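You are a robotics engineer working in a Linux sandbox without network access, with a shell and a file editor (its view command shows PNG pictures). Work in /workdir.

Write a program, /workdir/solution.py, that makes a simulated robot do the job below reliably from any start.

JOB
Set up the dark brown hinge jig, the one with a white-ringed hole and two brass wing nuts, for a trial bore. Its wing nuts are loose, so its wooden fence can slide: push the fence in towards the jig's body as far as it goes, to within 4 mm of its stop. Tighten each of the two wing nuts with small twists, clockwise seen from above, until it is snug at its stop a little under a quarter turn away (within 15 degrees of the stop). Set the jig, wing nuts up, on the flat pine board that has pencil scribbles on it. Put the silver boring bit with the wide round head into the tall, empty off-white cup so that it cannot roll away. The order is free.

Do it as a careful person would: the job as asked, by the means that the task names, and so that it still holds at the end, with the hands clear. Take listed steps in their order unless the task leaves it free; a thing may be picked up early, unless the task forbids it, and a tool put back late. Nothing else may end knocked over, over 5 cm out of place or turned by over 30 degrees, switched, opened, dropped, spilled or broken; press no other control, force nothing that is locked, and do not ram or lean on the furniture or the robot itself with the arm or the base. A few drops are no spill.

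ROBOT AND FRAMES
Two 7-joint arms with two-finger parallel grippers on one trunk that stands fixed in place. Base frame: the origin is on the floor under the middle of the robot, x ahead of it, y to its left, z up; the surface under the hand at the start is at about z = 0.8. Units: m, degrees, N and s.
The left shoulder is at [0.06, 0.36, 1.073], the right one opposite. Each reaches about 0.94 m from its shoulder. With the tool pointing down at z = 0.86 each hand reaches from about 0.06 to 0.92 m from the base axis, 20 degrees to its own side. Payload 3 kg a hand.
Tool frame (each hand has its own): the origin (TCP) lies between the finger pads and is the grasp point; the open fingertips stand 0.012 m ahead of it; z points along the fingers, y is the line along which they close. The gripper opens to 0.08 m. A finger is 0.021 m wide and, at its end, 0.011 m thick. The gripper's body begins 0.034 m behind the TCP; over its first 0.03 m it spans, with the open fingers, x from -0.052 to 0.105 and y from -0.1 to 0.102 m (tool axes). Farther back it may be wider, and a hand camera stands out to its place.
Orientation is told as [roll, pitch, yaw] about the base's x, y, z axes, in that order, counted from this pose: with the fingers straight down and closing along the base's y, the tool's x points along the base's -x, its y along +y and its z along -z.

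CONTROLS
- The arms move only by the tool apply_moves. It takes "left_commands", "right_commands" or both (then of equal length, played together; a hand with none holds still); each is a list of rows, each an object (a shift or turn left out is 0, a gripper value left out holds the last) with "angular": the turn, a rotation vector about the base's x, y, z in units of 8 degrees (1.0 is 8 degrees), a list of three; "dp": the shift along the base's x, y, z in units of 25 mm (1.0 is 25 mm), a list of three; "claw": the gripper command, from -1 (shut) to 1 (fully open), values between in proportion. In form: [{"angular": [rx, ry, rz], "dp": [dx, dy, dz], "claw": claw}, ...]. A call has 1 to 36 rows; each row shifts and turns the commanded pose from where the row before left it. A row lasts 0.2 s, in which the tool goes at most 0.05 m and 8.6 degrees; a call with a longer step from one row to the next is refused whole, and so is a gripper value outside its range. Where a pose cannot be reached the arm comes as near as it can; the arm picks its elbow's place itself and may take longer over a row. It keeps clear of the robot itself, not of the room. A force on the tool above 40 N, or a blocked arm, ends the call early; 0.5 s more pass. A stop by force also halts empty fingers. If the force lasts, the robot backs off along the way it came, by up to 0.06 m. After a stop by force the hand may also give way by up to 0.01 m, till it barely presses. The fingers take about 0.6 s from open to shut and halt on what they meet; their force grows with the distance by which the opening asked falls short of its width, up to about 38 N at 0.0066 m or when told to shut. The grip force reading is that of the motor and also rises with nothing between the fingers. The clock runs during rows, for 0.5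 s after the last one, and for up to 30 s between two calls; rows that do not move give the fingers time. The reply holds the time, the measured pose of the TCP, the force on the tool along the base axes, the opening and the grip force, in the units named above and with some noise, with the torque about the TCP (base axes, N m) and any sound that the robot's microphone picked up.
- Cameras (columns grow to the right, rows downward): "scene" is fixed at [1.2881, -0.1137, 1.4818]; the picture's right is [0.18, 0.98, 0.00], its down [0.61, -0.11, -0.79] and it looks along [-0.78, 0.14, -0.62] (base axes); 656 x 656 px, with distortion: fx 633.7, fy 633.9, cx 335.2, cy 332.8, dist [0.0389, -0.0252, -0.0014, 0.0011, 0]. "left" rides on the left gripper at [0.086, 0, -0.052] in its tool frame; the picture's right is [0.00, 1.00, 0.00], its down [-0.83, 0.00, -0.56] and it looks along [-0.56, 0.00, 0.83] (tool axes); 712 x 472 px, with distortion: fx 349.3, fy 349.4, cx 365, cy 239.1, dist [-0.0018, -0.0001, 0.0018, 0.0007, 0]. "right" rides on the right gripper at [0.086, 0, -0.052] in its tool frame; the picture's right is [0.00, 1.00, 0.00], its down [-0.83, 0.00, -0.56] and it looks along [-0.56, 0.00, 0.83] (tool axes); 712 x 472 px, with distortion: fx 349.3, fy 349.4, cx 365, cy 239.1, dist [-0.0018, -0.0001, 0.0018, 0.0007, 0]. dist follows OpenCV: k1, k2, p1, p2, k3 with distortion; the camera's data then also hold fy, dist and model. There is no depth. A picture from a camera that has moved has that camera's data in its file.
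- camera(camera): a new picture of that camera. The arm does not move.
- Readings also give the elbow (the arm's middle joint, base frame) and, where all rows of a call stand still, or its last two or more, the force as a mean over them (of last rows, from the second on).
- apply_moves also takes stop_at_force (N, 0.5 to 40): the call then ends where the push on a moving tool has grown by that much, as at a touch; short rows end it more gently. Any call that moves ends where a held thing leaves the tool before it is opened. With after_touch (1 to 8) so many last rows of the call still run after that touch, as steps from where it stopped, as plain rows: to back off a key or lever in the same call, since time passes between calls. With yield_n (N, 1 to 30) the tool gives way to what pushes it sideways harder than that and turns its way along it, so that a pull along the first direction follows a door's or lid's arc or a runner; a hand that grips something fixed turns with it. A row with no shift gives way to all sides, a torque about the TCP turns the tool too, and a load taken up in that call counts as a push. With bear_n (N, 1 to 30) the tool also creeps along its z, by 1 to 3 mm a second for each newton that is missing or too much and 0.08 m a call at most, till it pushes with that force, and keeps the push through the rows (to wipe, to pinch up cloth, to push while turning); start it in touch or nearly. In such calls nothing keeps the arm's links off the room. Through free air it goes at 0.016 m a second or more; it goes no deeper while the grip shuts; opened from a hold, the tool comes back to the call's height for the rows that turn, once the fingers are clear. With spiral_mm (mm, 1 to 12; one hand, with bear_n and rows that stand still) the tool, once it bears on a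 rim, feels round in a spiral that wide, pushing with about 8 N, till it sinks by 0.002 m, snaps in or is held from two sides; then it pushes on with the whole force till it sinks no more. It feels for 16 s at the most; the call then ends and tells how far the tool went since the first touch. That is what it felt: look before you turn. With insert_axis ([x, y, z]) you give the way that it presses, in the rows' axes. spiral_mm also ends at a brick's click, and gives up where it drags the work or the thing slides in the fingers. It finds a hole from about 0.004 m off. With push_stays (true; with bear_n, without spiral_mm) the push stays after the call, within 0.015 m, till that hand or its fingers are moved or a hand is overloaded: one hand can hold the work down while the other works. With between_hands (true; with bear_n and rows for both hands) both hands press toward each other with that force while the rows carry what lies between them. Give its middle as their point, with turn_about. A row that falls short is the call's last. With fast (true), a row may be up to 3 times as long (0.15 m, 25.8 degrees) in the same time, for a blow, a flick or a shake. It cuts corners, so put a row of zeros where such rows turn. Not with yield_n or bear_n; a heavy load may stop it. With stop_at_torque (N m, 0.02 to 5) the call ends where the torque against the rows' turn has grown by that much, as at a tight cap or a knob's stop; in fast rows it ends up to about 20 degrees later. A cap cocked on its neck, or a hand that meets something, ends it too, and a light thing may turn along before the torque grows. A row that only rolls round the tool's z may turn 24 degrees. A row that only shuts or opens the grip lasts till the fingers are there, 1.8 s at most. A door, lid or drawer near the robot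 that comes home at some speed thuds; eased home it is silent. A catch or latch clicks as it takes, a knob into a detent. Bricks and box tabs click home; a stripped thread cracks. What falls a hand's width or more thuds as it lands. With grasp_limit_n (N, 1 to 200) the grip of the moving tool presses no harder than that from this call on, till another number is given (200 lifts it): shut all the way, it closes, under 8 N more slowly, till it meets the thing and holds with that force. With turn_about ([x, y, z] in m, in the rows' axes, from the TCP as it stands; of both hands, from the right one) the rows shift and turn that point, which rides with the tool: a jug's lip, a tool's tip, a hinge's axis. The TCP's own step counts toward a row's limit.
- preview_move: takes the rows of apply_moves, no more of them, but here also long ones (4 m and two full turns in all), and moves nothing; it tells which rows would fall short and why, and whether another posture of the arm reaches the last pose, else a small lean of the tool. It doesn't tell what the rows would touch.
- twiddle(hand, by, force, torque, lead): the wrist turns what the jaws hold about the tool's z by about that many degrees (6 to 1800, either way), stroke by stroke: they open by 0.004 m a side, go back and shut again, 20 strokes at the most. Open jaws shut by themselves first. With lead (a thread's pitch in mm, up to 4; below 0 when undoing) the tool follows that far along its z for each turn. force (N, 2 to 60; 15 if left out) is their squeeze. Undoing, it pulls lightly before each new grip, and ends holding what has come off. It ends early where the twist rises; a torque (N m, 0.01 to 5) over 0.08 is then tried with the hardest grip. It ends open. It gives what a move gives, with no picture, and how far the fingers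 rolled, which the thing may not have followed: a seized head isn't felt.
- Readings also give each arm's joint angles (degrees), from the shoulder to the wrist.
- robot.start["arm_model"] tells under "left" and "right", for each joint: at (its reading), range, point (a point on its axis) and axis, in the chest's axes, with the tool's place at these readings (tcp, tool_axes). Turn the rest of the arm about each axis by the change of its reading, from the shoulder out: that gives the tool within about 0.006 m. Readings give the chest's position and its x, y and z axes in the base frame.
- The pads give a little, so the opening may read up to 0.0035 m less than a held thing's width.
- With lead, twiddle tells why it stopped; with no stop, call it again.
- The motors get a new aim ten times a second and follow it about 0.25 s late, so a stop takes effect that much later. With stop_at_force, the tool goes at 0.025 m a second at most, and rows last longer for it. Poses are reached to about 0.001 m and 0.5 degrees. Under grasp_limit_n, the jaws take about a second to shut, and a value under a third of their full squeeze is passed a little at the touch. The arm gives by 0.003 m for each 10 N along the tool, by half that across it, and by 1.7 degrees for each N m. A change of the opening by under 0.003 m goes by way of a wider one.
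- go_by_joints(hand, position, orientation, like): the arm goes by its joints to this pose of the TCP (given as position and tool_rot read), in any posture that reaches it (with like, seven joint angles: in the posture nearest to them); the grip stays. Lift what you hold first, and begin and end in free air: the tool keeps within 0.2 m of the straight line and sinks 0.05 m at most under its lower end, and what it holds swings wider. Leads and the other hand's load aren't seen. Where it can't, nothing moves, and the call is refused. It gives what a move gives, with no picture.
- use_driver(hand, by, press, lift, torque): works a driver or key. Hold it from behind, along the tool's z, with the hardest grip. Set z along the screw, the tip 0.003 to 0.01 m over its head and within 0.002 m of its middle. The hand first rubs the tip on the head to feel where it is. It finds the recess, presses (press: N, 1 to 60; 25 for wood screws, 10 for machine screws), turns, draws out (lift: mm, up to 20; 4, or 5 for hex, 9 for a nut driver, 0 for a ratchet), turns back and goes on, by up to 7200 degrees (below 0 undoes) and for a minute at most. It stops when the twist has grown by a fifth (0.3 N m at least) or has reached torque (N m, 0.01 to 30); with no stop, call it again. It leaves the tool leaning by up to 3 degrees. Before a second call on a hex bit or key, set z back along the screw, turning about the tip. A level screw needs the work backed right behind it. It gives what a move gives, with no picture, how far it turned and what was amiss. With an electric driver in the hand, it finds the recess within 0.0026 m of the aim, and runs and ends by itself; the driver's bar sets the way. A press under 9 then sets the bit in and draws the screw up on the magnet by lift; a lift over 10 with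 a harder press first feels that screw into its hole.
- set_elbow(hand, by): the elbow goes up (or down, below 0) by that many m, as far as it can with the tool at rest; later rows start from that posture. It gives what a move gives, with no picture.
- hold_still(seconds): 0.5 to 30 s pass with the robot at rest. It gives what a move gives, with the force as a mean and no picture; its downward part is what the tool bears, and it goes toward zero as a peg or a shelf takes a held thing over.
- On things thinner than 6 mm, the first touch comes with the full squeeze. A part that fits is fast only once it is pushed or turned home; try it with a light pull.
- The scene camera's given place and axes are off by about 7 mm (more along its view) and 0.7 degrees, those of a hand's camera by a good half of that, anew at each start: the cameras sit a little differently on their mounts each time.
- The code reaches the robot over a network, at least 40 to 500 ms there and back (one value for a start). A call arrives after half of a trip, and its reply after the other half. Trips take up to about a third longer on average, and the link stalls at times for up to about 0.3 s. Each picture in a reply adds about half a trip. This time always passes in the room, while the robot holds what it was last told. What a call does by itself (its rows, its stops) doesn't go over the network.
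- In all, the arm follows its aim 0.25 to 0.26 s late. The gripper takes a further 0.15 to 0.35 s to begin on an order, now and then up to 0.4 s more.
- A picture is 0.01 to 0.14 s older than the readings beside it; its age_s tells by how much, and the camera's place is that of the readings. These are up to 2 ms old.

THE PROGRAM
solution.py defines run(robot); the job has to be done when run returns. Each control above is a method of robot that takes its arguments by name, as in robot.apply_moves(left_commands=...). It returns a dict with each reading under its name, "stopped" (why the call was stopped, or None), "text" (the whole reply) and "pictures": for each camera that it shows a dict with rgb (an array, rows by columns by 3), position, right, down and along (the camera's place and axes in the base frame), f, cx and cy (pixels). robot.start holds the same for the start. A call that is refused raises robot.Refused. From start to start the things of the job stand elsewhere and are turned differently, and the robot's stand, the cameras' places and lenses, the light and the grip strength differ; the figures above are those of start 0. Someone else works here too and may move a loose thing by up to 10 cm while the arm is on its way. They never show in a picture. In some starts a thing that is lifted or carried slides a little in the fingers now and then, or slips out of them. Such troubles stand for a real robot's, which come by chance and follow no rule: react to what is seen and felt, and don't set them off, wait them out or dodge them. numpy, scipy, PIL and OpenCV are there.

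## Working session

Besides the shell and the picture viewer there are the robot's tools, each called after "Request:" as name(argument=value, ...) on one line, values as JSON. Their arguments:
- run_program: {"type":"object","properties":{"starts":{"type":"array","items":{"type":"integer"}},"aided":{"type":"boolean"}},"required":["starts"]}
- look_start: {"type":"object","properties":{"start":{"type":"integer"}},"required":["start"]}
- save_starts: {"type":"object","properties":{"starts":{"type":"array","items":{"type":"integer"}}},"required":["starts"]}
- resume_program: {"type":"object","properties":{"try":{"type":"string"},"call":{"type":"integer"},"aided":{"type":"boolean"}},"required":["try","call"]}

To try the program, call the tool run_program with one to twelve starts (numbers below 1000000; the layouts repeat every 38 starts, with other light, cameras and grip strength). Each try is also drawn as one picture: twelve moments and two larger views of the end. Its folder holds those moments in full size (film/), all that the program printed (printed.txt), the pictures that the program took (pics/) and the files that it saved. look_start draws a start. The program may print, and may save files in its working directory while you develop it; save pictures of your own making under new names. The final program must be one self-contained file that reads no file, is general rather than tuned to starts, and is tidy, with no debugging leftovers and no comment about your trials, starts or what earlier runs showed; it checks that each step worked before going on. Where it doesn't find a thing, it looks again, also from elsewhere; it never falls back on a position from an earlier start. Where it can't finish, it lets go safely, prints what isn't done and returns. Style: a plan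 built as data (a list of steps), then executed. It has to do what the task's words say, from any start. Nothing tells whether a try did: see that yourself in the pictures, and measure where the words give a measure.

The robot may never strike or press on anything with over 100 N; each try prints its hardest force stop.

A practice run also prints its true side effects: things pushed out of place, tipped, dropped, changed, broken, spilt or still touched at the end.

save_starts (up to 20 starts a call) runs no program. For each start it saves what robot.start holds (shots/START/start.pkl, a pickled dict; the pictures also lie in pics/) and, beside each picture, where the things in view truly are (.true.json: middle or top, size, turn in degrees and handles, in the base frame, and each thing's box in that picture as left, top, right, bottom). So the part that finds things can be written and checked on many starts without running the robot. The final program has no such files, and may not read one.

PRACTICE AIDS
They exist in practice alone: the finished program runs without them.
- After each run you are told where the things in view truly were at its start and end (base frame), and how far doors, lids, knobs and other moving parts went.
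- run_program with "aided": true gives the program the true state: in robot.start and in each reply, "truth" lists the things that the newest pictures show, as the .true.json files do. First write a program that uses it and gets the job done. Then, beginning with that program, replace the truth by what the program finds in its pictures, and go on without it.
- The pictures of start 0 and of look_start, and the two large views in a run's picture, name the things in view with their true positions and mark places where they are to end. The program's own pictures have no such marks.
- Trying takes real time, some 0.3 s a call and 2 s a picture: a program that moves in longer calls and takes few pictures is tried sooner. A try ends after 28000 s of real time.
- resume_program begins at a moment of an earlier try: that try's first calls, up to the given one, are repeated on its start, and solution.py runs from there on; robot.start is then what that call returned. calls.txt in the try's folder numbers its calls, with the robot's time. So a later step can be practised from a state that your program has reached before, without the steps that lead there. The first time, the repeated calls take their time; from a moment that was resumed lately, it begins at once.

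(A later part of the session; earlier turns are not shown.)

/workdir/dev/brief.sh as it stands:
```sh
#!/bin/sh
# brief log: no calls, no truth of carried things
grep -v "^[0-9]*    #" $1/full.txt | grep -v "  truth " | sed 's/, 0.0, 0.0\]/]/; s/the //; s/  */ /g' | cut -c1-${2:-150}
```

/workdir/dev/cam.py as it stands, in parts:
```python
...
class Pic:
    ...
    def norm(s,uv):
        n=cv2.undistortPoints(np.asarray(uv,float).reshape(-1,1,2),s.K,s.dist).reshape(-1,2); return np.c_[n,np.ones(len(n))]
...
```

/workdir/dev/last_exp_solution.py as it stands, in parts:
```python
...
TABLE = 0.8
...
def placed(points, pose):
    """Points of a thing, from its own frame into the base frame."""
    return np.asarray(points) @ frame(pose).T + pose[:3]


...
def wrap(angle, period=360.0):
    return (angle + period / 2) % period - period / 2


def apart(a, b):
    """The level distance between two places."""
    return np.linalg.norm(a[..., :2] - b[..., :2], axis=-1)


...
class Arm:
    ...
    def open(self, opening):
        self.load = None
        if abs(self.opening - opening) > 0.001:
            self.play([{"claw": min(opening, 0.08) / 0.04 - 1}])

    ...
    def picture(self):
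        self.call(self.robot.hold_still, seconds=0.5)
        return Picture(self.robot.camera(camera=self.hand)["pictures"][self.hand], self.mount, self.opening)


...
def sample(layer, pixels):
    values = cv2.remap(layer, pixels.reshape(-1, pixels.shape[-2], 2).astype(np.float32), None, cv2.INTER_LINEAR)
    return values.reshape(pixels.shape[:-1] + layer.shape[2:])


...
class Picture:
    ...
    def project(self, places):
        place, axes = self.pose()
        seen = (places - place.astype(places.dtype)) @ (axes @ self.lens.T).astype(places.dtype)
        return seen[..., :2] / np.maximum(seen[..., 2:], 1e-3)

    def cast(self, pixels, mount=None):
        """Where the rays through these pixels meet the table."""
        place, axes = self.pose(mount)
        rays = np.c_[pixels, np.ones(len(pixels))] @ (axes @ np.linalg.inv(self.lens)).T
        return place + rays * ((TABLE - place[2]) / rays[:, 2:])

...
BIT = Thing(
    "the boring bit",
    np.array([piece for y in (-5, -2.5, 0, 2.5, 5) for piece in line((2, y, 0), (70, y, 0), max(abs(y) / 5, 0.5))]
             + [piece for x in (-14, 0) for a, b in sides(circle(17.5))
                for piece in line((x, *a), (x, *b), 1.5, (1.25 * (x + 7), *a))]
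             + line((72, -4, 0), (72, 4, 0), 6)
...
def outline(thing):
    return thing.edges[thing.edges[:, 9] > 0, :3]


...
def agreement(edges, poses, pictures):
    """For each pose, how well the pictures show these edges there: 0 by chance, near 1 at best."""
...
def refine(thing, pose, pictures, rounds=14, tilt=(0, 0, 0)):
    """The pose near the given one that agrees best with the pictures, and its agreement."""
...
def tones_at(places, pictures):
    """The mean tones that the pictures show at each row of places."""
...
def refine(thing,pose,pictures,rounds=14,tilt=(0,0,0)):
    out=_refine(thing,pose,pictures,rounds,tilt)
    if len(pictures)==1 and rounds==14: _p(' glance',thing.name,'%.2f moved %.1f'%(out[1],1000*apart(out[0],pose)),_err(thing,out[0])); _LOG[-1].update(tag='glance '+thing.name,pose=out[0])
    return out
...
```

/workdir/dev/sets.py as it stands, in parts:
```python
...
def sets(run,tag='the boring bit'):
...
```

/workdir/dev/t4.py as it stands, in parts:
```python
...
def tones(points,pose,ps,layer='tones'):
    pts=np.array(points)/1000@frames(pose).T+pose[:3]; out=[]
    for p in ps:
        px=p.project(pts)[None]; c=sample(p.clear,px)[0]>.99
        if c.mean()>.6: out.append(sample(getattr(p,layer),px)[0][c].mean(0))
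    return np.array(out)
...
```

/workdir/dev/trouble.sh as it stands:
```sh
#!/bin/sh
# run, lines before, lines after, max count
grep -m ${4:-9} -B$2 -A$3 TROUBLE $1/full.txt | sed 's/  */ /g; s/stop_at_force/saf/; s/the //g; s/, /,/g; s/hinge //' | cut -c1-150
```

```bash
cd /workdir && sh dev/trouble.sh runs/036_start188 9 3 4; echo; sh dev/brief.sh runs/036_start188 130 | head -60
```

```text
97 choose boring bit [1,0] of (2,30) 0.68 first 0.83
122 #59 apply r 1 [0.4356,-0.1484,1.0074] [18.2,10.0,90.0] F [0.0,-0.3,-0.3] o 0.0266 
124 #60 go_by r 0 [0.3711,-0.1412,0.9533] [0.0,0.2,117.1] F [-0.3,0.0,-0.5] o 0.0266 
125 #61 apply r 3 [0.3713,-0.1415,0.904] [0.1,0.1,117.0] F [0.1,-0.3,0.2] o 0.0266 
126 glance boring bit 0.17 moved 1.2 err [ 0.3 1.5 -0. ] 0.3
129 truth cup bit [0.366,-0.132,0.818] 117.0 -> [0.336,-0.09,0.817] 115.0 22
129 #64 apply r 11 {'saf': 6} [0.3716,-0.1407,0.8496] [0.1,0.1,117.0] F [0.8,1.0,0.2] o 0.0266 
131 #65 apply r 8 {'saf': 6} [0.3721,-0.1405,0.814] [0.1,0.1,117.0] F [0.8,0.5,-0.5] o 0.0266 
133 #66 apply r 1 [0.3719,-0.1405,0.8139] [0.1,0.1,117.0] F [-1.0,-0.7,-0.2] o 0.0 
133 TROUBLE fingers are 0 mm apart,so they do not hold boring bit
134 #67 apply r 1 [0.3719,-0.1405,0.8139] [0.1,0.1,117.0] F [1.1,0.3,-0.2] o 0.0057 
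136 #68 apply r 7 [0.3726,-0.1397,0.8629] [0.1,0.1,117.0] F [0.3,0.6,0.3] o 0.0057 
138 #69 apply r 6 [0.3737,-0.1403,0.9702] [0.2,0.1,116.9] F [0.3,-0.3,-0.3] o 0.0057 
--
188 #86 apply l 8 {'saf': 6} [0.3416,-0.0984,0.8141] [0.0,0.0,111.2] F [0.0,0.0,0.4] o 0.0259 
189 #87 apply l 1 [0.3417,-0.0984,0.8141] [0.0,0.0,111.2] F [0.2,-0.3,-0.8] o 0.0092 
189 ACTION hand_over_bit
189 choose a place to hand bit over [48] of (78,) 0.60 first 2.58
191 #88 apply r 1 [0.3265,-0.6999,1.1456] [0.3,0.7,-45.4] F [0.5,-0.2,1.1] o 0.0339 
197 truth cup bit [0.336,-0.09,0.817] 115.0 -> [0.336,-0.091,0.943] 115.0 25
197 #89 apply l 26 {'saf': 14} [0.3423,-0.0991,0.9391] [0.0,0.0,111.2] F [-0.1,0.2,-1.2] o 0.0091 
208 truth cup bit [0.336,-0.091,0.943] 115.0 -> [0.522,0.188,0.834] 43.0 144
208 #90 apply l 24 {'saf': 10} [0.4818,0.12,0.9442] [0.0,-54.9,-90.0] F [0.6,0.6,0.5] o 0.0 
208 TROUBLE boring bit slipped out of left hand
209 #91 apply l 1 [0.4818,0.1198,0.9442] [0.0,-54.9,-90.1] F [0.1,1.3,-0.3] o 0.0061 
211 #92 apply l 7 [0.4827,0.1605,0.9718] [0.0,-54.9,-90.1] F [-0.4,0.6,-0.4] o 0.0061 
211 ACTION pick_up_bit
--
384 #190 go_by l 0 [0.3619,0.4563,1.1118] [-0.2,29.8,-30.0] F [0.0,-0.8,0.2] o 0.0061 
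387 #193 go_by l 0 [0.4224,0.716,1.1099] [0.0,32.3,20.1] F [0.4,0.7,-0.2] o 0.0061 
392 #196 go_by l 0 [0.3263,0.6993,1.1453] [-0.4,0.5,45.5] F [0.1,0.7,0.8] o 0.0061 
395 #197 go_by r 0 [0.6363,-0.0073,1.1371] [0.0,8.1,10.2] F [-0.7,0.0,-0.6] o 0.0339 
399 #200 go_by r 0 [0.4566,-0.1465,1.1077] [-0.1,36.0,20.1] F [0.6,0.1,-0.1] o 0.0339 
403 #203 go_by r 0 [0.6599,-0.2732,1.1412] [0.1,4.9,-10.1] F [-0.2,0.2,-0.6] o 0.0339 
406 #206 go_by r 0 [0.6109,-0.539,1.1271] [0.0,14.9,-0.1] F [0.5,-0.1,0.3] o 0.0339 
411 #209 go_by r 0 [0.3621,-0.4554,1.1119] [-0.1,30.1,29.9] F [0.1,1.2,0.1] o 0.0339 
414 #212 go_by r 0 [0.4224,-0.7156,1.1105] [0.1,32.0,-19.9] F [0.3,0.5,-0.3] o 0.0339 
416 TROUBLE boring bit is nowhere to be seen
440 #215 go_by r 0 [0.3262,-0.6994,1.145] [0.3,0.8,-45.4] F [0.4,0.0,-0.5] o 0.0339 
443 #216 go_by l 0 [0.8106,0.1664,1.0116] [0.3,26.0,90.1] F [0.0,0.1,-0.9] o 0.0061 
447 #219 go_by l 0 [0.7769,0.1638,1.0102] [-18.0,9.8,30.0] F [1.1,-1.1,-0.2] o 0.0061 
--
559 choose scribbled board [42] of (54,) 1.12 first 7.28
562 truth boring jig [0.775,0.125,0.812] 36.0 -> [0.775,0.126,0.856] 36.0 0
562 #268 apply l 9 {'saf': 14} [0.802,0.0933,0.8623] [-0.1,0.0,35.8] F [-0.1,0.4,-4.9] o 0.0537 
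580 truth boring jig [0.775,0.126,0.856] 36.0 -> [0.514,-0.113,0.89] -70.0 1
580 #269 apply l 25 {'saf': 10} [0.4752,-0.1299,0.9014] [-0.2,-0.1,-69.7] F [-0.6,-0.1,-3.9] o 0.0537 
583 #270 go_by r 0 [0.4078,-0.4217,1.1723] [-0.2,-22.0,73.3] F [0.5,0.3,0.3] o 0.0339 
584 glance scribbled board 0.49 moved 0.6 err [ 0.2 -0.2 -0. ] 0.2
586 truth boring jig [0.514,-0.113,0.89] -70.0 -> [0.514,-0.113,0.868] -70.0 1
586 #273 apply l 15 {'saf': 6} [0.4752,-0.1303,0.8791] [-0.2,-0.1,-69.6] F [-0.1,-0.2,-4.6] o 0.0537 stopped in row 7 (left hand): force on tool chang
586 TROUBLE jig did not come down on board
586 choose a bare spot [0] of (300,) 0.87 first 0.87
589 truth boring jig [0.514,-0.113,0.868] -70.0 -> [0.514,-0.113,0.892] -70.0 0
589 #274 apply l 5 {'saf': 14} [0.4755,-0.1305,0.9026] [0.0,0.1,-69.7] F [0.0,-0.5,-4.6] o 0.0537 

70 see tall cup 0.67 [0.376, 0.389, 0.8, -11.529] clutter 0.098 err [ 0.9 -0.5 -0. ] 0.0
70 ACTION pick_up_bit
97 see boring bit 0.33 [0.379, -0.156, 0.816, 116.99, 9.0, 0.0] err [ 0.6 0.3 -0. ] -0.0
97 choose boring bit [1, 0] of (2, 30) 0.68 first 0.83
126 glance boring bit 0.17 moved 1.2 err [ 0.3 1.5 -0. ] 0.3
133 TROUBLE fingers are 0 mm apart, so they do not hold the boring bit
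138 ACTION pick_up_bit
148 see boring bit 0.33 [0.348, -0.115, 0.816, 111.299, 9.0, 0.0] err [0.4 0.2 7. ] -3.7
148 choose boring bit [0, 0] of (2, 30) 0.83 first 0.83
182 glance boring bit 0.18 moved 0.4 err [-0. 0. 7.] -3.5
189 ACTION hand_over_bit
189 choose a place to hand bit over [48] of (78,) 0.60 first 2.58
208 TROUBLE boring bit slipped out of the left hand
211 ACTION pick_up_bit
223 see boring bit 
416 TROUBLE boring bit is nowhere to be seen
451 see hinge jig 0.71 [0.809, 0.11, 0.8, 31.386] gap 0.0200 wings [79.0, 79.0] true [0.02, 80.0, 80.0] err [ 0.6 0.8 -0. ] 0.4
451 ACTION slide_jig_clear
472 see scribbled board 0.77 [0.504, -0.105, 0.8, 110.187] err [ 0.3 0.4 -0. ] 0.2
472 choose hinge jig [72] of (169,) 2.18 first 23.68
472 choose hinge jig [0, 0, 0] of (2, 2, 96) 0.14 first 0.14
495 glance hinge jig 0.57 moved 0.6 err [ 1.1 0.4 -0. ] 0.5
519 see hinge jig 0.68 [0.767, 0.136, 0.8, 35.864] gap 0.0200 wings [80.0, 81.0] true [0.02, 80.0, 80.0] err [-0. 0. -0.] -0.1
519 choose hinge jig [0] of (169,) 1.14 first 1.14
519 ACTION push_fence_in
519 choose hinge jig [0, 0, 0] of (2, 2, 1) 1.14 first 1.14
545 glance hinge jig 0.61 moved 1.4 err [ 0.9 1. -0. ] -0.1
559 ACTION set_jig_on_board
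559 choose scribbled board [42] of (54,) 1.12 first 7.28
584 glance scribbled board 0.49 moved 0.6 err [ 0.2 -0.2 -0. ] 0.2
586 TROUBLE jig did not come down on the board
586 choose a bare spot [0] of (300,) 0.87 first 0.87
618 see hinge jig 0.79 [0.397, -0.216, 0.8, 299.728] gap 0.0000 wings [78.0, 80.0] true [0.0, 80.0, 80.0] err [ 0.5 1. -0. ] -0.3
630 see scribbled board 0.75 [0.504, -0.104, 0.8, 110.177] err [ 0.1 0.5 -0. ] 0.2
630 ACTION slide_jig_clear
630 choose hinge jig [0] of (169,) 0.95 first 0.95
630 ACTION push_fence_in
630 choose hinge jig [1, 1, 0] of (2, 2, 1) 1.31 first 0.95
650 glance hinge jig 0.65 moved 0.1 err [ 0.6 1. -0. ] -0.2
664 ACTION set_jig_on_board
664 choose scribbled board [39] of (54,) 0.27 first 3.89
680 glance scribbled board 0.49 moved 2.9 err [-1.7 -1.7 -0. ] -1.0
683 TROUBLE jig did not come down on the board
683 choose a bare spot [1] of (300,) 1.25 first 1.38
720 see hinge jig 0.72 [0.676, 0.06, 0.8, 299.548] gap 0.0000 wings [80.0, 78.0] true [0.0001, 80.0, 80.0] err [ 0.4 -1.3 -0. ] -0
739 see scribbled board 0.73 [0.504, -0.105, 0.8, 110.175] err [ 0.2 0.3 -0. ] 0.2
739 ACTION slide_jig_clear
739 choose hinge jig [106] of (169,) 1.12 first 0.23
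739 choose hinge jig [1, 0, 8] of (2, 2, 96) 0.09 first 0.12
760 glance hinge jig 0.60 moved 1.6 err [ 1. 0.3 -0. ] -0.3
788 see hinge jig 0.73 [0.66, 0.047, 0.8, 299.105] gap 0.0000 wings [80.0, 79.0] true [0.0001, 80.0, 80.0] err [ 0.9 0. -0. ] 0.1
788 choose hinge jig [71] of (169,) 1.12 first 0.23
788 choose hinge jig [0, 0, 4] of (2, 2, 96) 0.06 first 0.06
807 glance hinge jig 0.59 moved 0.5 err [ 1.4 0.1 -0. ] 0.1
829 see hinge jig 0.74 [0.642, 0.061, 0.8, 302.765] gap 0.0000 wings [81.0, 79.0] true [0.0001, 80.0, 80.0] err [ 0.4 0.4 -0. ] -0
829 choose hinge jig [64] of (169,) 1.12 first 0.22
829 choose hinge jig [0, 0, 88] of (2, 2, 96) 0.08 first 0.58
848 glance hinge jig 0.63 moved 0.6 err [ 0.5 -0.2 -0. ] -0.4
872 see hinge jig 0.72 [0.628, 0.081, 0.8, 313.643] gap 0.0000 wings [80.0, 80.0] true [0.0001, 80.0, 80.0] err [ 0.1 -0.3 -0. ] -
872 choose hinge jig [120] of (169,) 2.10 first 1.19
```

View /workdir/runs/036_start188/film.png

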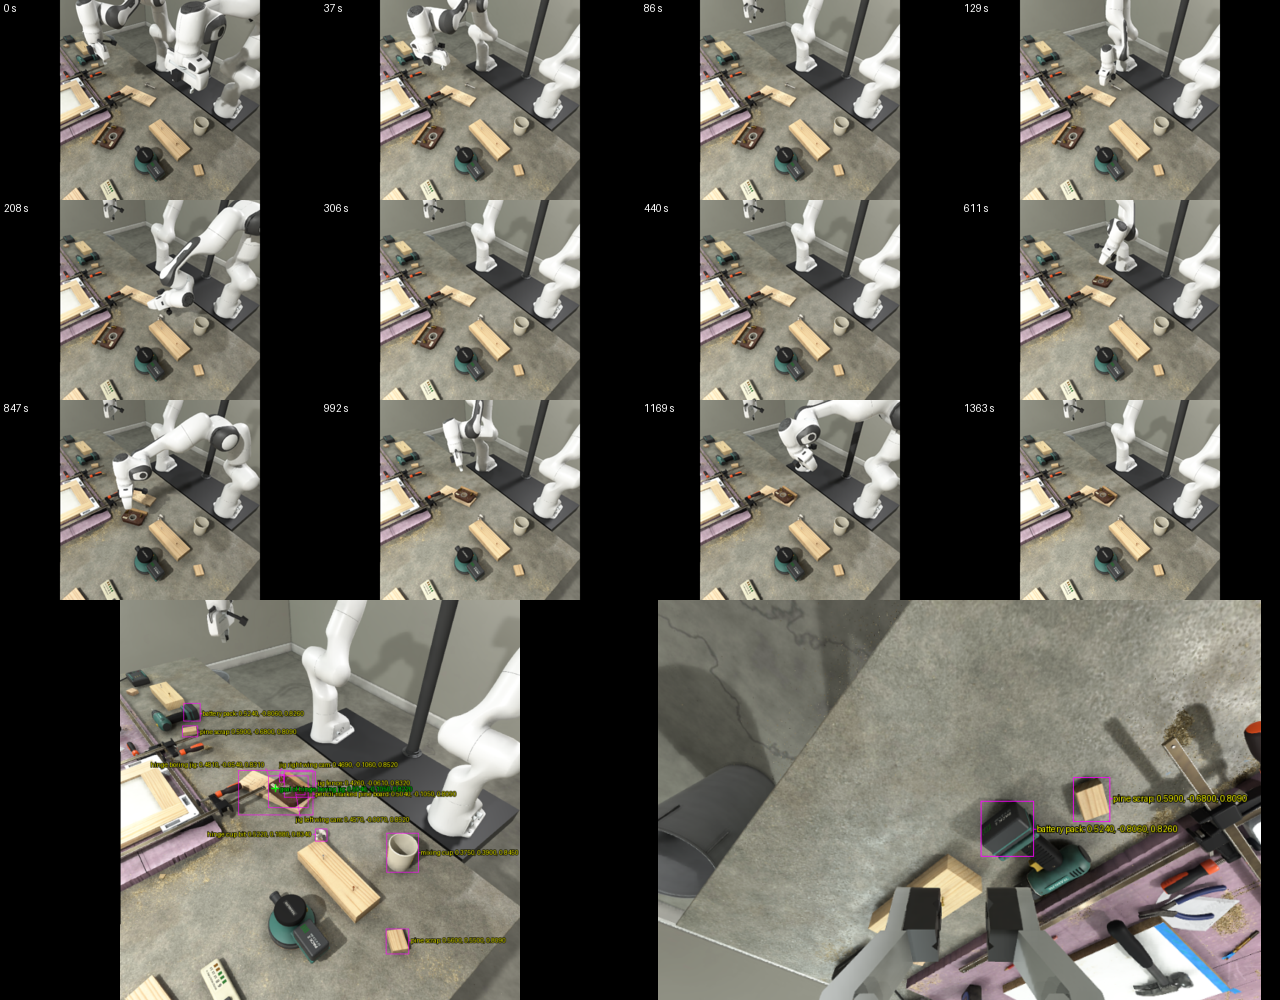

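```bash
cd /workdir && cat dev/show.py; cat dev/sets.py; grep -n camera runs/036_start188/calls.txt | sed -n 20,30p; ls runs/036_start188 | head -30; ls runs/036_start188/pics | sed -n 40,52p
```

```text
import sys,glob,cv2,numpy as np
# show.py scale run:call run:call ...   (nearest picture at or after the call)
k=float(sys.argv[1]); ims=[]
for a in sys.argv[2:]:
    run,c=a.split(':'); fs=sorted((int(f.split('/')[-1].split('_')[0]),f) for f in glob.glob(f'runs/{run}/pics/*.png'))
    f=next(f for n,f in fs if n>=int(c)); ims.append(cv2.resize(cv2.imread(f),None,fx=k,fy=k,interpolation=cv2.INTER_AREA)); print(f)
n=2 if k>.6 else 3
ims+=[ims[0]*0]*(-len(ims)%n)
cv2.imwrite('/tmp/a.png',np.vstack([np.hstack(ims[i:i+n]) for i in range(0,len(ims),n)]))
import pickle,glob,json,numpy as np,cv2
exec(''.join(open(f).read() for f in sorted(glob.glob('/workdir/src/[a-h]_*.py'))))
def sets(run,tag='the boring bit'):
    D=pickle.load(open(f'/workdir/runs/{run}/log.pkl','rb')); L=D['log']
    fs=sorted(glob.glob(f'/workdir/runs/{run}/pics/*.png'),key=lambda f:int(f.split('/')[-1].split('_')[0]))[3:]
    assert len(fs)==len(L),(len(fs),len(L))
    idx=[i for i,l in enumerate(L) if l.get('tag')==tag]; n=1 if tag.startswith('glance') else 3
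    for j in range(0,len(idx)-n+1,n):
        ii=idx[j:j+n]
        def load(ii=ii): return [Picture(dict(L[i]['pic'],rgb=cv2.imread(fs[i])[...,::-1]),D['mounts'][L[i]['hand']],L[i]['opening']) for i in ii]
        yield load,[fs[i] for i in ii],L[ii[-1]]['pose'],L[ii[-1]]['truth']
72:72 140.8 s camera
75:75 144.5 s camera
78:78 148.2 s camera
84:84 182.5 s camera
95:95 215.8 s camera
98:98 219.0 s camera
101:101 223.1 s camera
104:104 243.1 s camera
107:107 246.4 s camera
110:110 249.2 s camera
113:113 253.1 s camera
calls.txt
film
film.png
full.txt
log.pkl
pics
printed.txt
relief1.png
relief10.png
relief11.png
relief12.png
relief13.png
relief14.png
relief15.png
relief16.png
relief17.png
relief18.png
relief19.png
relief2.png
relief20.png
relief3.png
relief4.png
relief5.png
relief6.png
relief7.png
relief8.png
relief9.png
solution.py
068_right.png
072_right.json
072_right.png
078_right.json
078_right.png
089_right.json
089_right.png
092_right.json
092_right.png
096_right.json
096_right.png
104_left.json
104_left.png
```

```bash
cd /workdir && cat > /tmp/v.py <<'E'
import sys; sys.path.insert(0,'/workdir/dev')
from sets import *
S=list(sets('036_start188'))
for load,fs,pose,T in S: print([f.split('/')[-1] for f in fs],pose,T['hinge cup bit'])
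load,fs,pose,T=S[2]
ims=[]
for p,f in zip(load(),fs):
    u,v=p.project(np.array([T['hinge cup bit']['centre']]))[0].astype(int)
    im=cv2.copyMakeBorder(cv2.imread(f),100,100,100,100,0)
    ims.append(cv2.resize(im[v+100-90:v+190,u+100-90:u+190],None,fx=2.3,fy=2.3,interpolation=cv2.INTER_CUBIC))
cv2.imwrite('/tmp/a.png',np.hstack(ims))
E
python3 /tmp/v.py
```

```text
['064_right.png', '068_right.png', '072_right.png'] [  0.37906378  -0.15620452   0.816      116.98965402   9.
   0.        ] {'name': 'hinge cup bit', 'centre': [0.366, -0.132, 0.818], 'size': [0.088, 0.035, 0.037], 'yaw': 117.0, 'tilt': 0, 'foot_top_z': [0.8, 0.837]}
['089_right.png', '092_right.png', '096_right.png'] [  0.34798216  -0.11470023   0.816      111.29865415   9.
   0.        ] {'name': 'hinge cup bit', 'centre': [0.336, -0.09, 0.817], 'size': [0.088, 0.035, 0.037], 'yaw': 115.0, 'tilt': 22, 'foot_top_z': [0.793, 0.841]}
['117_left.png', '120_left.png', '124_left.png'] None {'name': 'hinge cup bit', 'centre': [0.522, 0.188, 0.834], 'size': [0.088, 0.035, 0.037], 'yaw': 43.0, 'tilt': 144, 'foot_top_z': [0.792, 0.876]}
['569_left.png', '572_left.png', '575_left.png'] [  0.56387654   0.1930957    0.82352367  89.17688289 -14.13532533
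   0.        ] {'name': 'hinge cup bit', 'centre': [0.522, 0.188, 0.834], 'size': [0.088, 0.035, 0.037], 'yaw': 43.0, 'tilt': 144, 'foot_top_z': [0.792, 0.876]}
['578_left.png', '581_left.png', '584_left.png'] None {'name': 'hinge cup bit', 'centre': [0.522, 0.188, 0.834], 'size': [0.088, 0.035, 0.037], 'yaw': 43.0, 'tilt': 144, 'foot_top_z': [0.792, 0.876]}
```

View /tmp/a.png

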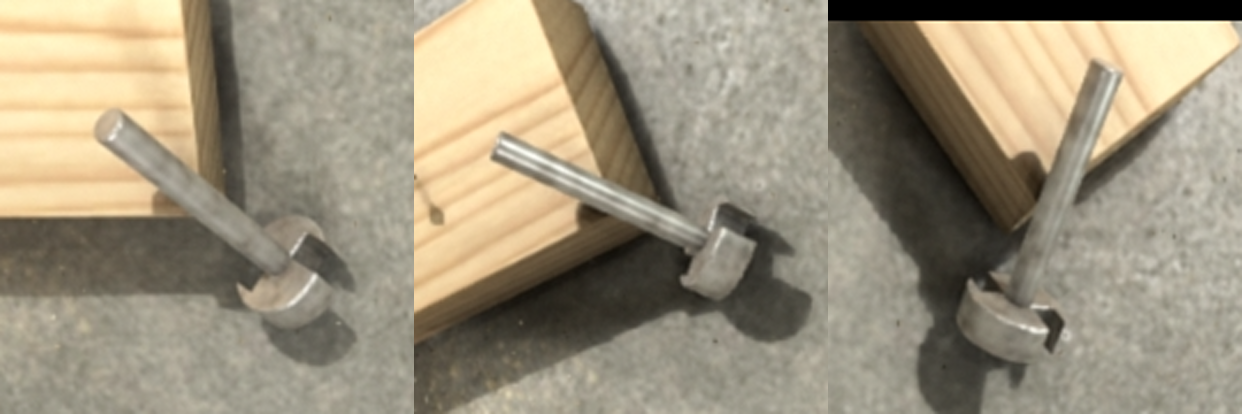

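View /workdir/runs/036_start188/relief7.png

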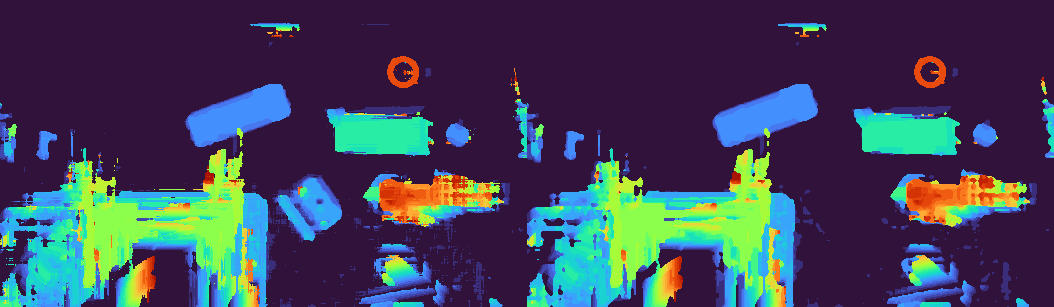

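```bash
cd /workdir && cat > /tmp/v.py <<'E'
import cv2,numpy as np
print(cv2.__version__, hasattr(cv2,'createLineSegmentDetector'))
ims=[]
for k in (3,5,6,7,9,10):
    im=cv2.imread(f'runs/036_start188/relief{k}.png'); im=im[:,im.shape[1]//2:]
    ims.append(cv2.resize(im[70:190,170:310],None,fx=3,fy=3,interpolation=cv2.INTER_NEAREST))
import glob,pickle
top=np.hstack(ims[:3]); bot=np.hstack(ims[3:])
import sys; sys.path.insert(0,'dev')
from sets import *
load,fs,pose,T=list(sets('036_start188','the scribbled board'))[0]
row=np.hstack([cv2.resize(cv2.imread(f),(420,278),interpolation=cv2.INTER_AREA) for f in fs])
cv2.imwrite('/tmp/a.png',np.vstack([top,bot,row]))
E
python3 /tmp/v.py
```

```text
4.12.0 True
```

View /tmp/a.png

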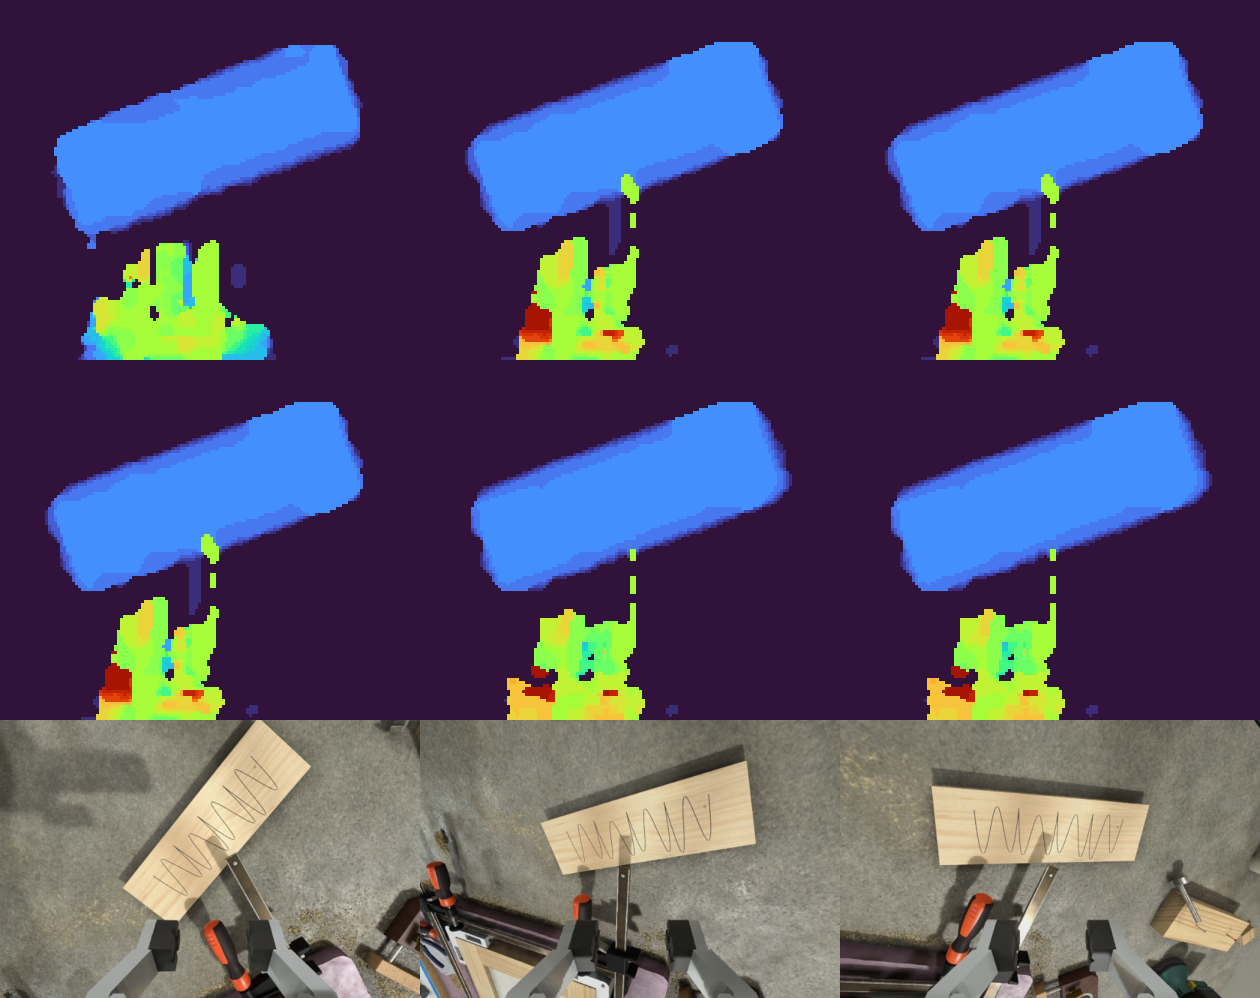

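```bash
cd /workdir && cat > dev/prop.py <<'E'
import sys,time; sys.path.insert(0,'/workdir/dev')
from sets import *
def strokes(picture):
    light = np.uint8(np.clip(128 + 90 * picture.tones[..., 0], 0, 255))
    ends = cv2.createLineSegmentDetector().detect(light)[0].reshape(-1, 2, 2)
    ends = ends[(np.linalg.norm(ends[:, 0] - ends[:, 1], axis=1) > 22) & (sample(picture.clear, ends).min(1) > 0.99)]
    return picture.cast(ends.reshape(-1, 2)).reshape(-1, 2, 3) - picture.pose()[0]
def shank_sightings(thing, pictures, near):
    rays, found = [strokes(p) for p in pictures], []
    for (a, one), (b, two) in itertools.permutations(zip(pictures, rays), 2):
        normals, eye = np.cross(two[:, 0], two[:, 1]), a.pose()[0]
        reach = (normals @ (b.pose()[0] - eye))[:, None, None] / np.einsum("mk,nek->mne", normals, one)
        ends = eye + one * reach[..., None]
        length = np.linalg.norm(ends[..., 0, :] - ends[..., 1, :], axis=-1)
        mid = ends.mean(2) - b.pose()[0]
        between = np.einsum("mnk,mnk->mn", np.cross(two[:, None, 0], mid), np.cross(mid, two[:, None, 1])) > 0
        ok = between & (np.abs(ends[..., 2] - TABLE - 0.055).max(-1) < 0.06) & (length > 0.025) & (length < 0.08) & (apart(ends[..., 0, :], near) < 0.25)
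        found += [ends[ok], ends[ok][:, ::-1]]
    ends = np.vstack(found)
    way = ends[:, 1] - ends[:, 0]; way /= np.linalg.norm(way, axis=1, keepdims=True)
    angles = np.degrees([np.arctan2(way[:, 1], way[:, 0]), -np.arcsin(way[:, 2]), 0 * way[:, 0]]).T
    poses = np.vstack([np.c_[ends[:, 0] - 0.004 * way, angles], np.c_[ends[:, 1] - 0.071 * way, angles]])
    sc=agreement(thing.edges, poses, pictures)
    return poses[np.argsort(-sc)], [len(r) for r in rays]
if __name__=='__main__':
  for run in sys.argv[1:]:
    for load,fs,pose,T in sets(run):
        P=load(); t=time.time(); tr=T['hinge cup bit']; c=np.array(tr['centre'])
        poses,n=shank_sightings(BIT,P,P[0].cast(np.array([[365,200.]]))[0]); t1=time.time()-t
        print(fs[0][-30:],n,len(poses),'%.1fs'%t1,tr['centre'],tr['yaw'],tr['tilt'])
        got=[]
        for p in poses[:300]:
            if len(got)<5 and all(np.linalg.norm(placed((.03,0,0),p)-placed((.03,0,0),q))>.012 or abs(wrap(p[3]-q[3]))>30 for q in got):
                got.append(p)
                q,s=refine(BIT,p,P,16,(0.005,6,0))
                print('   %.2f -> %.2f'%(agreement(BIT.edges,p[None],P)[0],s),np.round(q[:3],3),np.round(q[3:5]),'off %.0f'%(1000*np.linalg.norm(placed((.0275,0,0),q)-c)),[np.round(tones_at(placed(pt.points,q),P),2).tolist() for pt in BIT.patches[1:2]])
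E
python3 dev/prop.py 036_start188
```

```text
36_start188/pics/064_right.png [36, 35, 44] 1408 0.5s [0.366, -0.132, 0.818] 117.0 0
   0.12 -> 0.21 [ 0.462 -0.122  0.822] [ 22. -18.] off 122 [[0.38999998569488525, 0.07000000029802322, 0.09000000357627869]]
   0.11 -> 0.19 [ 0.476 -0.123  0.827] [ 19. -18.] off 137 [[0.38999998569488525, 0.05999999865889549, 0.09000000357627869]]
   0.10 -> 0.20 [ 0.476 -0.163  0.819] [ 18. -16.] off 138 [[0.25, 0.11999999731779099, 0.11999999731779099]]
   0.10 -> 0.35 [ 0.379 -0.156  0.816] [117.   7.] off 5 [[0.20999999344348907, 0.0, -0.05000000074505806]]
   0.10 -> 0.21 [ 0.492 -0.16   0.813] [ 18. -10.] off 153 [[0.33000001311302185, 0.10999999940395355, 0.10999999940395355]]
36_start188/pics/089_right.png [40, 15, 69] 760 0.2s [0.336, -0.09, 0.817] 115.0 22
   0.15 -> 0.37 [ 0.348 -0.114  0.814] [111.   6.] off 6 [[0.09000000357627869, 0.009999999776482582, -0.029999999329447746]]
   0.12 -> 0.21 [ 0.464 -0.121  0.806] [21. -5.] off 155 [[0.27000001072883606, 0.07999999821186066, 0.10000000149011612]]
   0.11 -> 0.26 [ 0.461 -0.067  0.809] [ 20. -11.] off 154 [[0.4099999964237213, 0.07000000029802322, 0.09000000357627869]]
   0.10 -> 0.37 [ 0.348 -0.114  0.814] [111.   6.] off 6 [[0.10000000149011612, 0.009999999776482582, -0.029999999329447746]]
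   0.10 -> 0.22 [ 0.428 -0.022  0.807] [20. -5.] off 141 [[0.23999999463558197, 0.10000000149011612, 0.10999999940395355]]
036_start188/pics/117_left.png [59, 82, 50] 568 0.2s [0.522, 0.188, 0.834] 43.0 144
   0.11 -> 0.27 [0.505 0.171 0.821] [ 38. -38.] off 6 [[-0.029999999329447746, 0.009999999776482582, -0.009999999776482582]]
   0.10 -> 0.15 [0.394 0.378 0.807] [-47. -86.] off 228 [[0.1599999964237213, 0.019999999552965164, 0.029999999329447746]]
   0.09 -> 0.19 [ 0.529 -0.045  0.821] [-161.    9.] off 244 [[0.33000001311302185, 0.03999999910593033, 0.07999999821186066]]
   0.09 -> 0.17 [ 0.462 -0.07   0.816] [23. -2.] off 250 [[0.30000001192092896, 0.029999999329447746, 0.07000000029802322]]
   0.09 -> 0.14 [ 0.454 -0.046  0.816] [14. -4.] off 232 [[0.36000001430511475, 0.03999999910593033, 0.09000000357627869]]
036_start188/pics/569_left.png [35, 61, 24] 220 0.1s [0.522, 0.188, 0.834] 43.0 144
   0.08 -> 0.27 [0.505 0.171 0.82 ] [ 39. -38.] off 4 [[0.07999999821186066, 0.009999999776482582, -0.009999999776482582]]
   0.06 -> 0.27 [0.505 0.171 0.82 ] [ 39. -38.] off 4 [[0.07999999821186066, 0.009999999776482582, -0.009999999776482582]]
   0.06 -> 0.14 [ 0.499 -0.021  0.939] [-91.  58.] off 239 [[-0.12999999523162842, 0.10999999940395355, 0.05999999865889549]]
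   0.05 -> 0.11 [0.513 0.177 0.831] [ 38. -35.] off 15 [[0.15000000596046448, 0.019999999552965164, 0.019999999552965164]]
   0.04 -> 0.08 [0.548 0.202 0.871] [-145.   27.] off 25 [[0.019999999552965164, 0.019999999552965164, 0.0]]
036_start188/pics/578_left.png [31, 45, 36] 144 0.1s [0.522, 0.188, 0.834] 43.0 144
   0.11 -> 0.26 [0.743 0.337 0.853] [-91.   4.] off 252 [[-0.1899999976158142, -0.05000000074505806, -0.07999999821186066]]
   0.11 -> 0.21 [0.745 0.312 0.843] [-94.  -9.] off 242 [[0.009999999776482582, -0.019999999552965164, -0.07000000029802322]]
   0.10 -> 0.12 [0.677 0.284 0.89 ] [-15.  89.] off 185 [[-0.4000000059604645, -0.029999999329447746, -0.009999999776482582]]
   0.08 -> 0.14 [0.741 0.268 0.852] [92.  2.] off 244 [[-0.17000000178813934, -0.05000000074505806, -0.07999999821186066]]
   0.08 -> 0.16 [0.746 0.275 0.806] [168. -66.] off 231 [[-1.1699999570846558, -0.009999999776482582, -0.05999999865889549]]
```

```bash
cd /workdir && cat > dev/prop2.py <<'E'
import sys; sys.path.insert(0,'/workdir/dev')
from prop import *
E=BIT.edges; pos=E[:,9]>0
HEAD=E[pos&(E[:,0]<0.001)]; SH=E[pos&(E[:,0]>=0.001)&(E[:,9]<2)]; END=E[E[:,9]>5]
rows=[]
for run in sys.argv[2:]:
  for tag,n in (('the boring bit',9),('the hinge jig',1),('the scribbled board',1),('the tall cup',1)):
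    for load,fs,pose,T in list(sets(run,tag))[:n]:
        P=load(); tr=T['hinge cup bit']; c=np.array(tr['centre'])
        poses,_=shank_sightings(BIT,P,P[0].cast(np.array([[365,200.]]))[0])
        got=[]
        for p in poses[:300]:
            t=tones_at(placed(BIT.patches[1].points,p),P)
            if np.abs(t[1:]).max()>.1 or t[0]<-.9: continue
            if len(got)<6 and all(np.linalg.norm(placed((.03,0,0),p)-placed((.03,0,0),q))>.012 or abs(wrap(p[3]-q[3]))>30 for q in got):
                got.append(p)
                q,s=refine(BIT,p,P,16,(0.005,6,0))
                off=1000*np.linalg.norm(placed((.0275,0,0),q)-c)
                low=placed(outline(BIT),q)[:,2].min()
                rows.append((run,fs[0].split('/')[-1],off,s,*[agreement(e,q[None],P)[0] for e in (HEAD,SH,END)],*tones_at(placed(BIT.patches[1].points,q),P),low,q[4],q[3]-tr['yaw']))
pickle.dump(rows,open(sys.argv[1],'wb'))
E
(python3 dev/prop2.py /tmp/r1.pkl $(ls runs | grep -E '^03[456]') > /tmp/o1 2>&1 &) ; timeout 560 python3 dev/prop2.py /tmp/r2.pkl $(ls runs | grep -E '^03[123]') ; sleep 20; cat /tmp/o1; ls -la /tmp/r?.pkl
```

```text
-rw-r--r-- 1 agent agent 96804 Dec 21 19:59 /tmp/r1.pklTraceback (most recent call last):
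  File "/workdir/dev/prop2.py", line 10, in <module>
    poses,_=shank_sightings(BIT,P,P[0].cast(np.array([[365,200.]]))[0])
            ~~~~~~~~~~~~~~~^^^^^^^^^^^^^^^^^^^^^^^^^^^^^^^^^^^^^^^^^^^^
  File "/workdir/dev/prop.py", line 23, in shank_sightings
    sc=agreement(thing.edges, poses, pictures)
  File "<string>", line 596, in agreement
  File "<string>", line 338, in sample
cv2.error: OpenCV(4.12.0) /io/opencv/modules/imgproc/src/imgwarp.cpp:1703: error: (-215:Assertion failed) !_map1.empty() in function 'remap'
```

```bash
cd /workdir && cat > /tmp/an.py <<'E'
import pickle,sys,numpy as np
R=sum((pickle.load(open(f,'rb')) for f in sys.argv[1:]),[])
seen=set()
def show(r): print(r[0][4:],r[1][:3],'off %.0f'%r[2],'s %.2f head %.2f sh %.2f end %.2f'%r[3:7],'tones %.2f %.2f %.2f'%r[7:10],'low %.3f pitch %.0f dy %.0f'%r[10:])
best={}
for r in R:
    if r[2]<15 and r[3]>best.get(r[:2],(0,)*4)[3]: best[r[:2]]=r
print(len(best),'true')
for r in sorted(best.values(),key=lambda r:r[3])[:14]: show(r)
print('false')
F={}
for r in R:
    if r[2]>45 and r[3]>F.get(r[:2],(0,)*4)[3]: F[r[:2]]=r
for r in sorted(F.values(),key=lambda r:-r[3])[:16]: show(r)
print('false by head')
for r in sorted([r for r in R if r[2]>45 and r[3]>.17],key=lambda r:-r[4])[:10]: show(r)
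E
python3 /tmp/an.py /tmp/r1.pkl
```

```text
30 true
start160 141 off 4 s 0.24 head 0.11 sh 0.48 end 0.41 tones -0.33 0.01 -0.01 low 0.788 pitch 34 dy 3
start189 064 off 4 s 0.26 head 0.23 sh 0.44 end 0.09 tones 0.33 -0.01 -0.04 low 0.800 pitch 7 dy 1
start184 063 off 6 s 0.26 head 0.23 sh 0.38 end 0.33 tones 0.17 -0.00 -0.05 low 0.798 pitch 6 dy -2
start188 117 off 6 s 0.27 head 0.26 sh 0.44 end 0.46 tones -0.03 0.01 -0.01 low 0.798 pitch -38 dy -5
start188 569 off 4 s 0.27 head 0.30 sh 0.43 end 0.37 tones 0.08 0.01 -0.01 low 0.797 pitch -38 dy -4
start160 153 off 5 s 0.27 head 0.23 sh 0.48 end 0.22 tones -0.13 0.01 -0.01 low 0.798 pitch 6 dy 5
start167 063 off 7 s 0.28 head 0.18 sh 0.57 end 0.10 tones 0.19 0.01 -0.03 low 0.797 pitch 6 dy -2
start185 084 off 4 s 0.28 head 0.26 sh 0.47 end 0.09 tones 0.33 -0.00 -0.04 low 0.801 pitch 8 dy 0
start189 134 off 4 s 0.28 head 0.31 sh 0.39 end 0.12 tones -0.09 0.01 -0.03 low 0.794 pitch 3 dy -8
start182 065 off 6 s 0.28 head 0.20 sh 0.47 end 0.38 tones -0.04 0.01 -0.02 low 0.798 pitch 7 dy -2
start185 063 off 6 s 0.28 head 0.23 sh 0.50 end 0.15 tones 0.19 0.01 -0.04 low 0.798 pitch 7 dy -1
start186 087 off 5 s 0.30 head 0.25 sh 0.47 end 0.20 tones 0.20 0.00 -0.04 low 0.799 pitch 7 dy -2
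start185 104 off 6 s 0.30 head 0.28 sh 0.45 end 0.19 tones 0.08 0.01 -0.03 low 0.798 pitch 7 dy 1
start185 166 off 7 s 0.30 head 0.23 sh 0.46 end 0.45 tones 0.25 -0.01 -0.04 low 0.797 pitch 6 dy -4
false
start189 144 off 150 s 0.33 head 0.50 sh 0.17 end 0.01 tones 0.44 0.08 0.11 low 0.772 pitch -6 dy -160
start189 051 off 456 s 0.32 head 0.50 sh 0.12 end 0.46 tones 0.45 0.08 0.11 low 0.815 pitch -19 dy 60
start186 064 off 968 s 0.28 head 0.54 sh 0.11 end -0.01 tones -0.27 0.00 0.02 low 0.782 pitch -4 dy 32
start160 153 off 234 s 0.28 head 0.38 sh 0.25 end 0.61 tones -0.65 0.08 0.01 low 0.826 pitch 11 dy -186
start189 196 off 733 s 0.28 head 0.04 sh 0.50 end 0.20 tones -0.61 0.01 0.01 low 0.805 pitch -4 dy -195
start184 063 off 197 s 0.27 head 0.38 sh 0.26 end 0.07 tones 0.21 0.11 0.12 low 0.798 pitch -2 dy -153
start188 064 off 130 s 0.26 head 0.38 sh 0.08 end 0.00 tones 0.44 0.06 0.09 low 0.853 pitch -16 dy -98
start189 134 off 135 s 0.26 head 0.45 sh 0.17 end 0.00 tones 0.35 0.08 0.10 low 0.771 pitch -12 dy -158
start188 578 off 252 s 0.26 head -0.00 sh 0.35 end 0.77 tones -0.19 -0.05 -0.08 low 0.836 pitch 4 dy -134
start188 089 off 154 s 0.26 head 0.30 sh 0.25 end 0.62 tones 0.41 0.07 0.09 low 0.789 pitch -11 dy -95
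start186 075 off 1022 s 0.25 head 0.43 sh 0.12 end 0.37 tones 0.24 -0.01 -0.05 low 0.831 pitch -7 dy -149
start188 263 off 251 s 0.24 head 0.26 sh 0.21 end 0.69 tones 0.35 0.07 0.09 low 0.794 pitch -7 dy -23
start188 051 off 695 s 0.23 head 0.45 sh -0.01 end 0.01 tones 0.16 0.07 0.10 low 0.779 pitch -16 dy -155
start157 132 off 325 s 0.23 head 0.22 sh 0.22 end 0.79 tones 0.34 0.08 0.10 low 0.786 pitch -12 dy 206
start185 166 off 208 s 0.22 head 0.00 sh 0.42 end 0.64 tones -0.75 0.05 0.02 low 0.866 pitch 62 dy 86
start173 134 off 329 s 0.22 head 0.20 sh 0.26 end 0.76 tones 0.42 0.06 0.09 low 0.788 pitch -10 dy 170
false by head
start186 064 off 968 s 0.28 head 0.54 sh 0.11 end -0.01 tones -0.27 0.00 0.02 low 0.782 pitch -4 dy 32
start189 144 off 118 s 0.28 head 0.52 sh 0.06 end 0.02 tones 0.40 0.08 0.11 low 0.773 pitch -2 dy -158
start189 051 off 412 s 0.30 head 0.50 sh 0.04 end 0.44 tones 0.34 0.09 0.10 low 0.839 pitch -17 dy 63
start189 051 off 456 s 0.32 head 0.50 sh 0.12 end 0.46 tones 0.45 0.08 0.11 low 0.815 pitch -19 dy 60
start189 144 off 150 s 0.33 head 0.50 sh 0.17 end 0.01 tones 0.44 0.08 0.11 low 0.772 pitch -6 dy -160
start186 145 off 732 s 0.19 head 0.49 sh 0.08 end -0.02 tones 0.51 0.04 0.05 low 0.871 pitch -6 dy 127
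start189 051 off 388 s 0.25 head 0.46 sh -0.03 end 0.47 tones 0.35 0.09 0.10 low 0.834 pitch -19 dy 62
start189 134 off 181 s 0.24 head 0.46 sh 0.13 end -0.14 tones 0.35 0.07 0.10 low 0.771 pitch -7 dy -160
start188 051 off 695 s 0.23 head 0.45 sh -0.01 end 0.01 tones 0.16 0.07 0.10 low 0.779 pitch -16 dy -155
start188 051 off 518 s 0.17 head 0.45 sh -0.01 end 0.26 tones -0.25 0.00 0.02 low 0.867 pitch -1 dy -289
```

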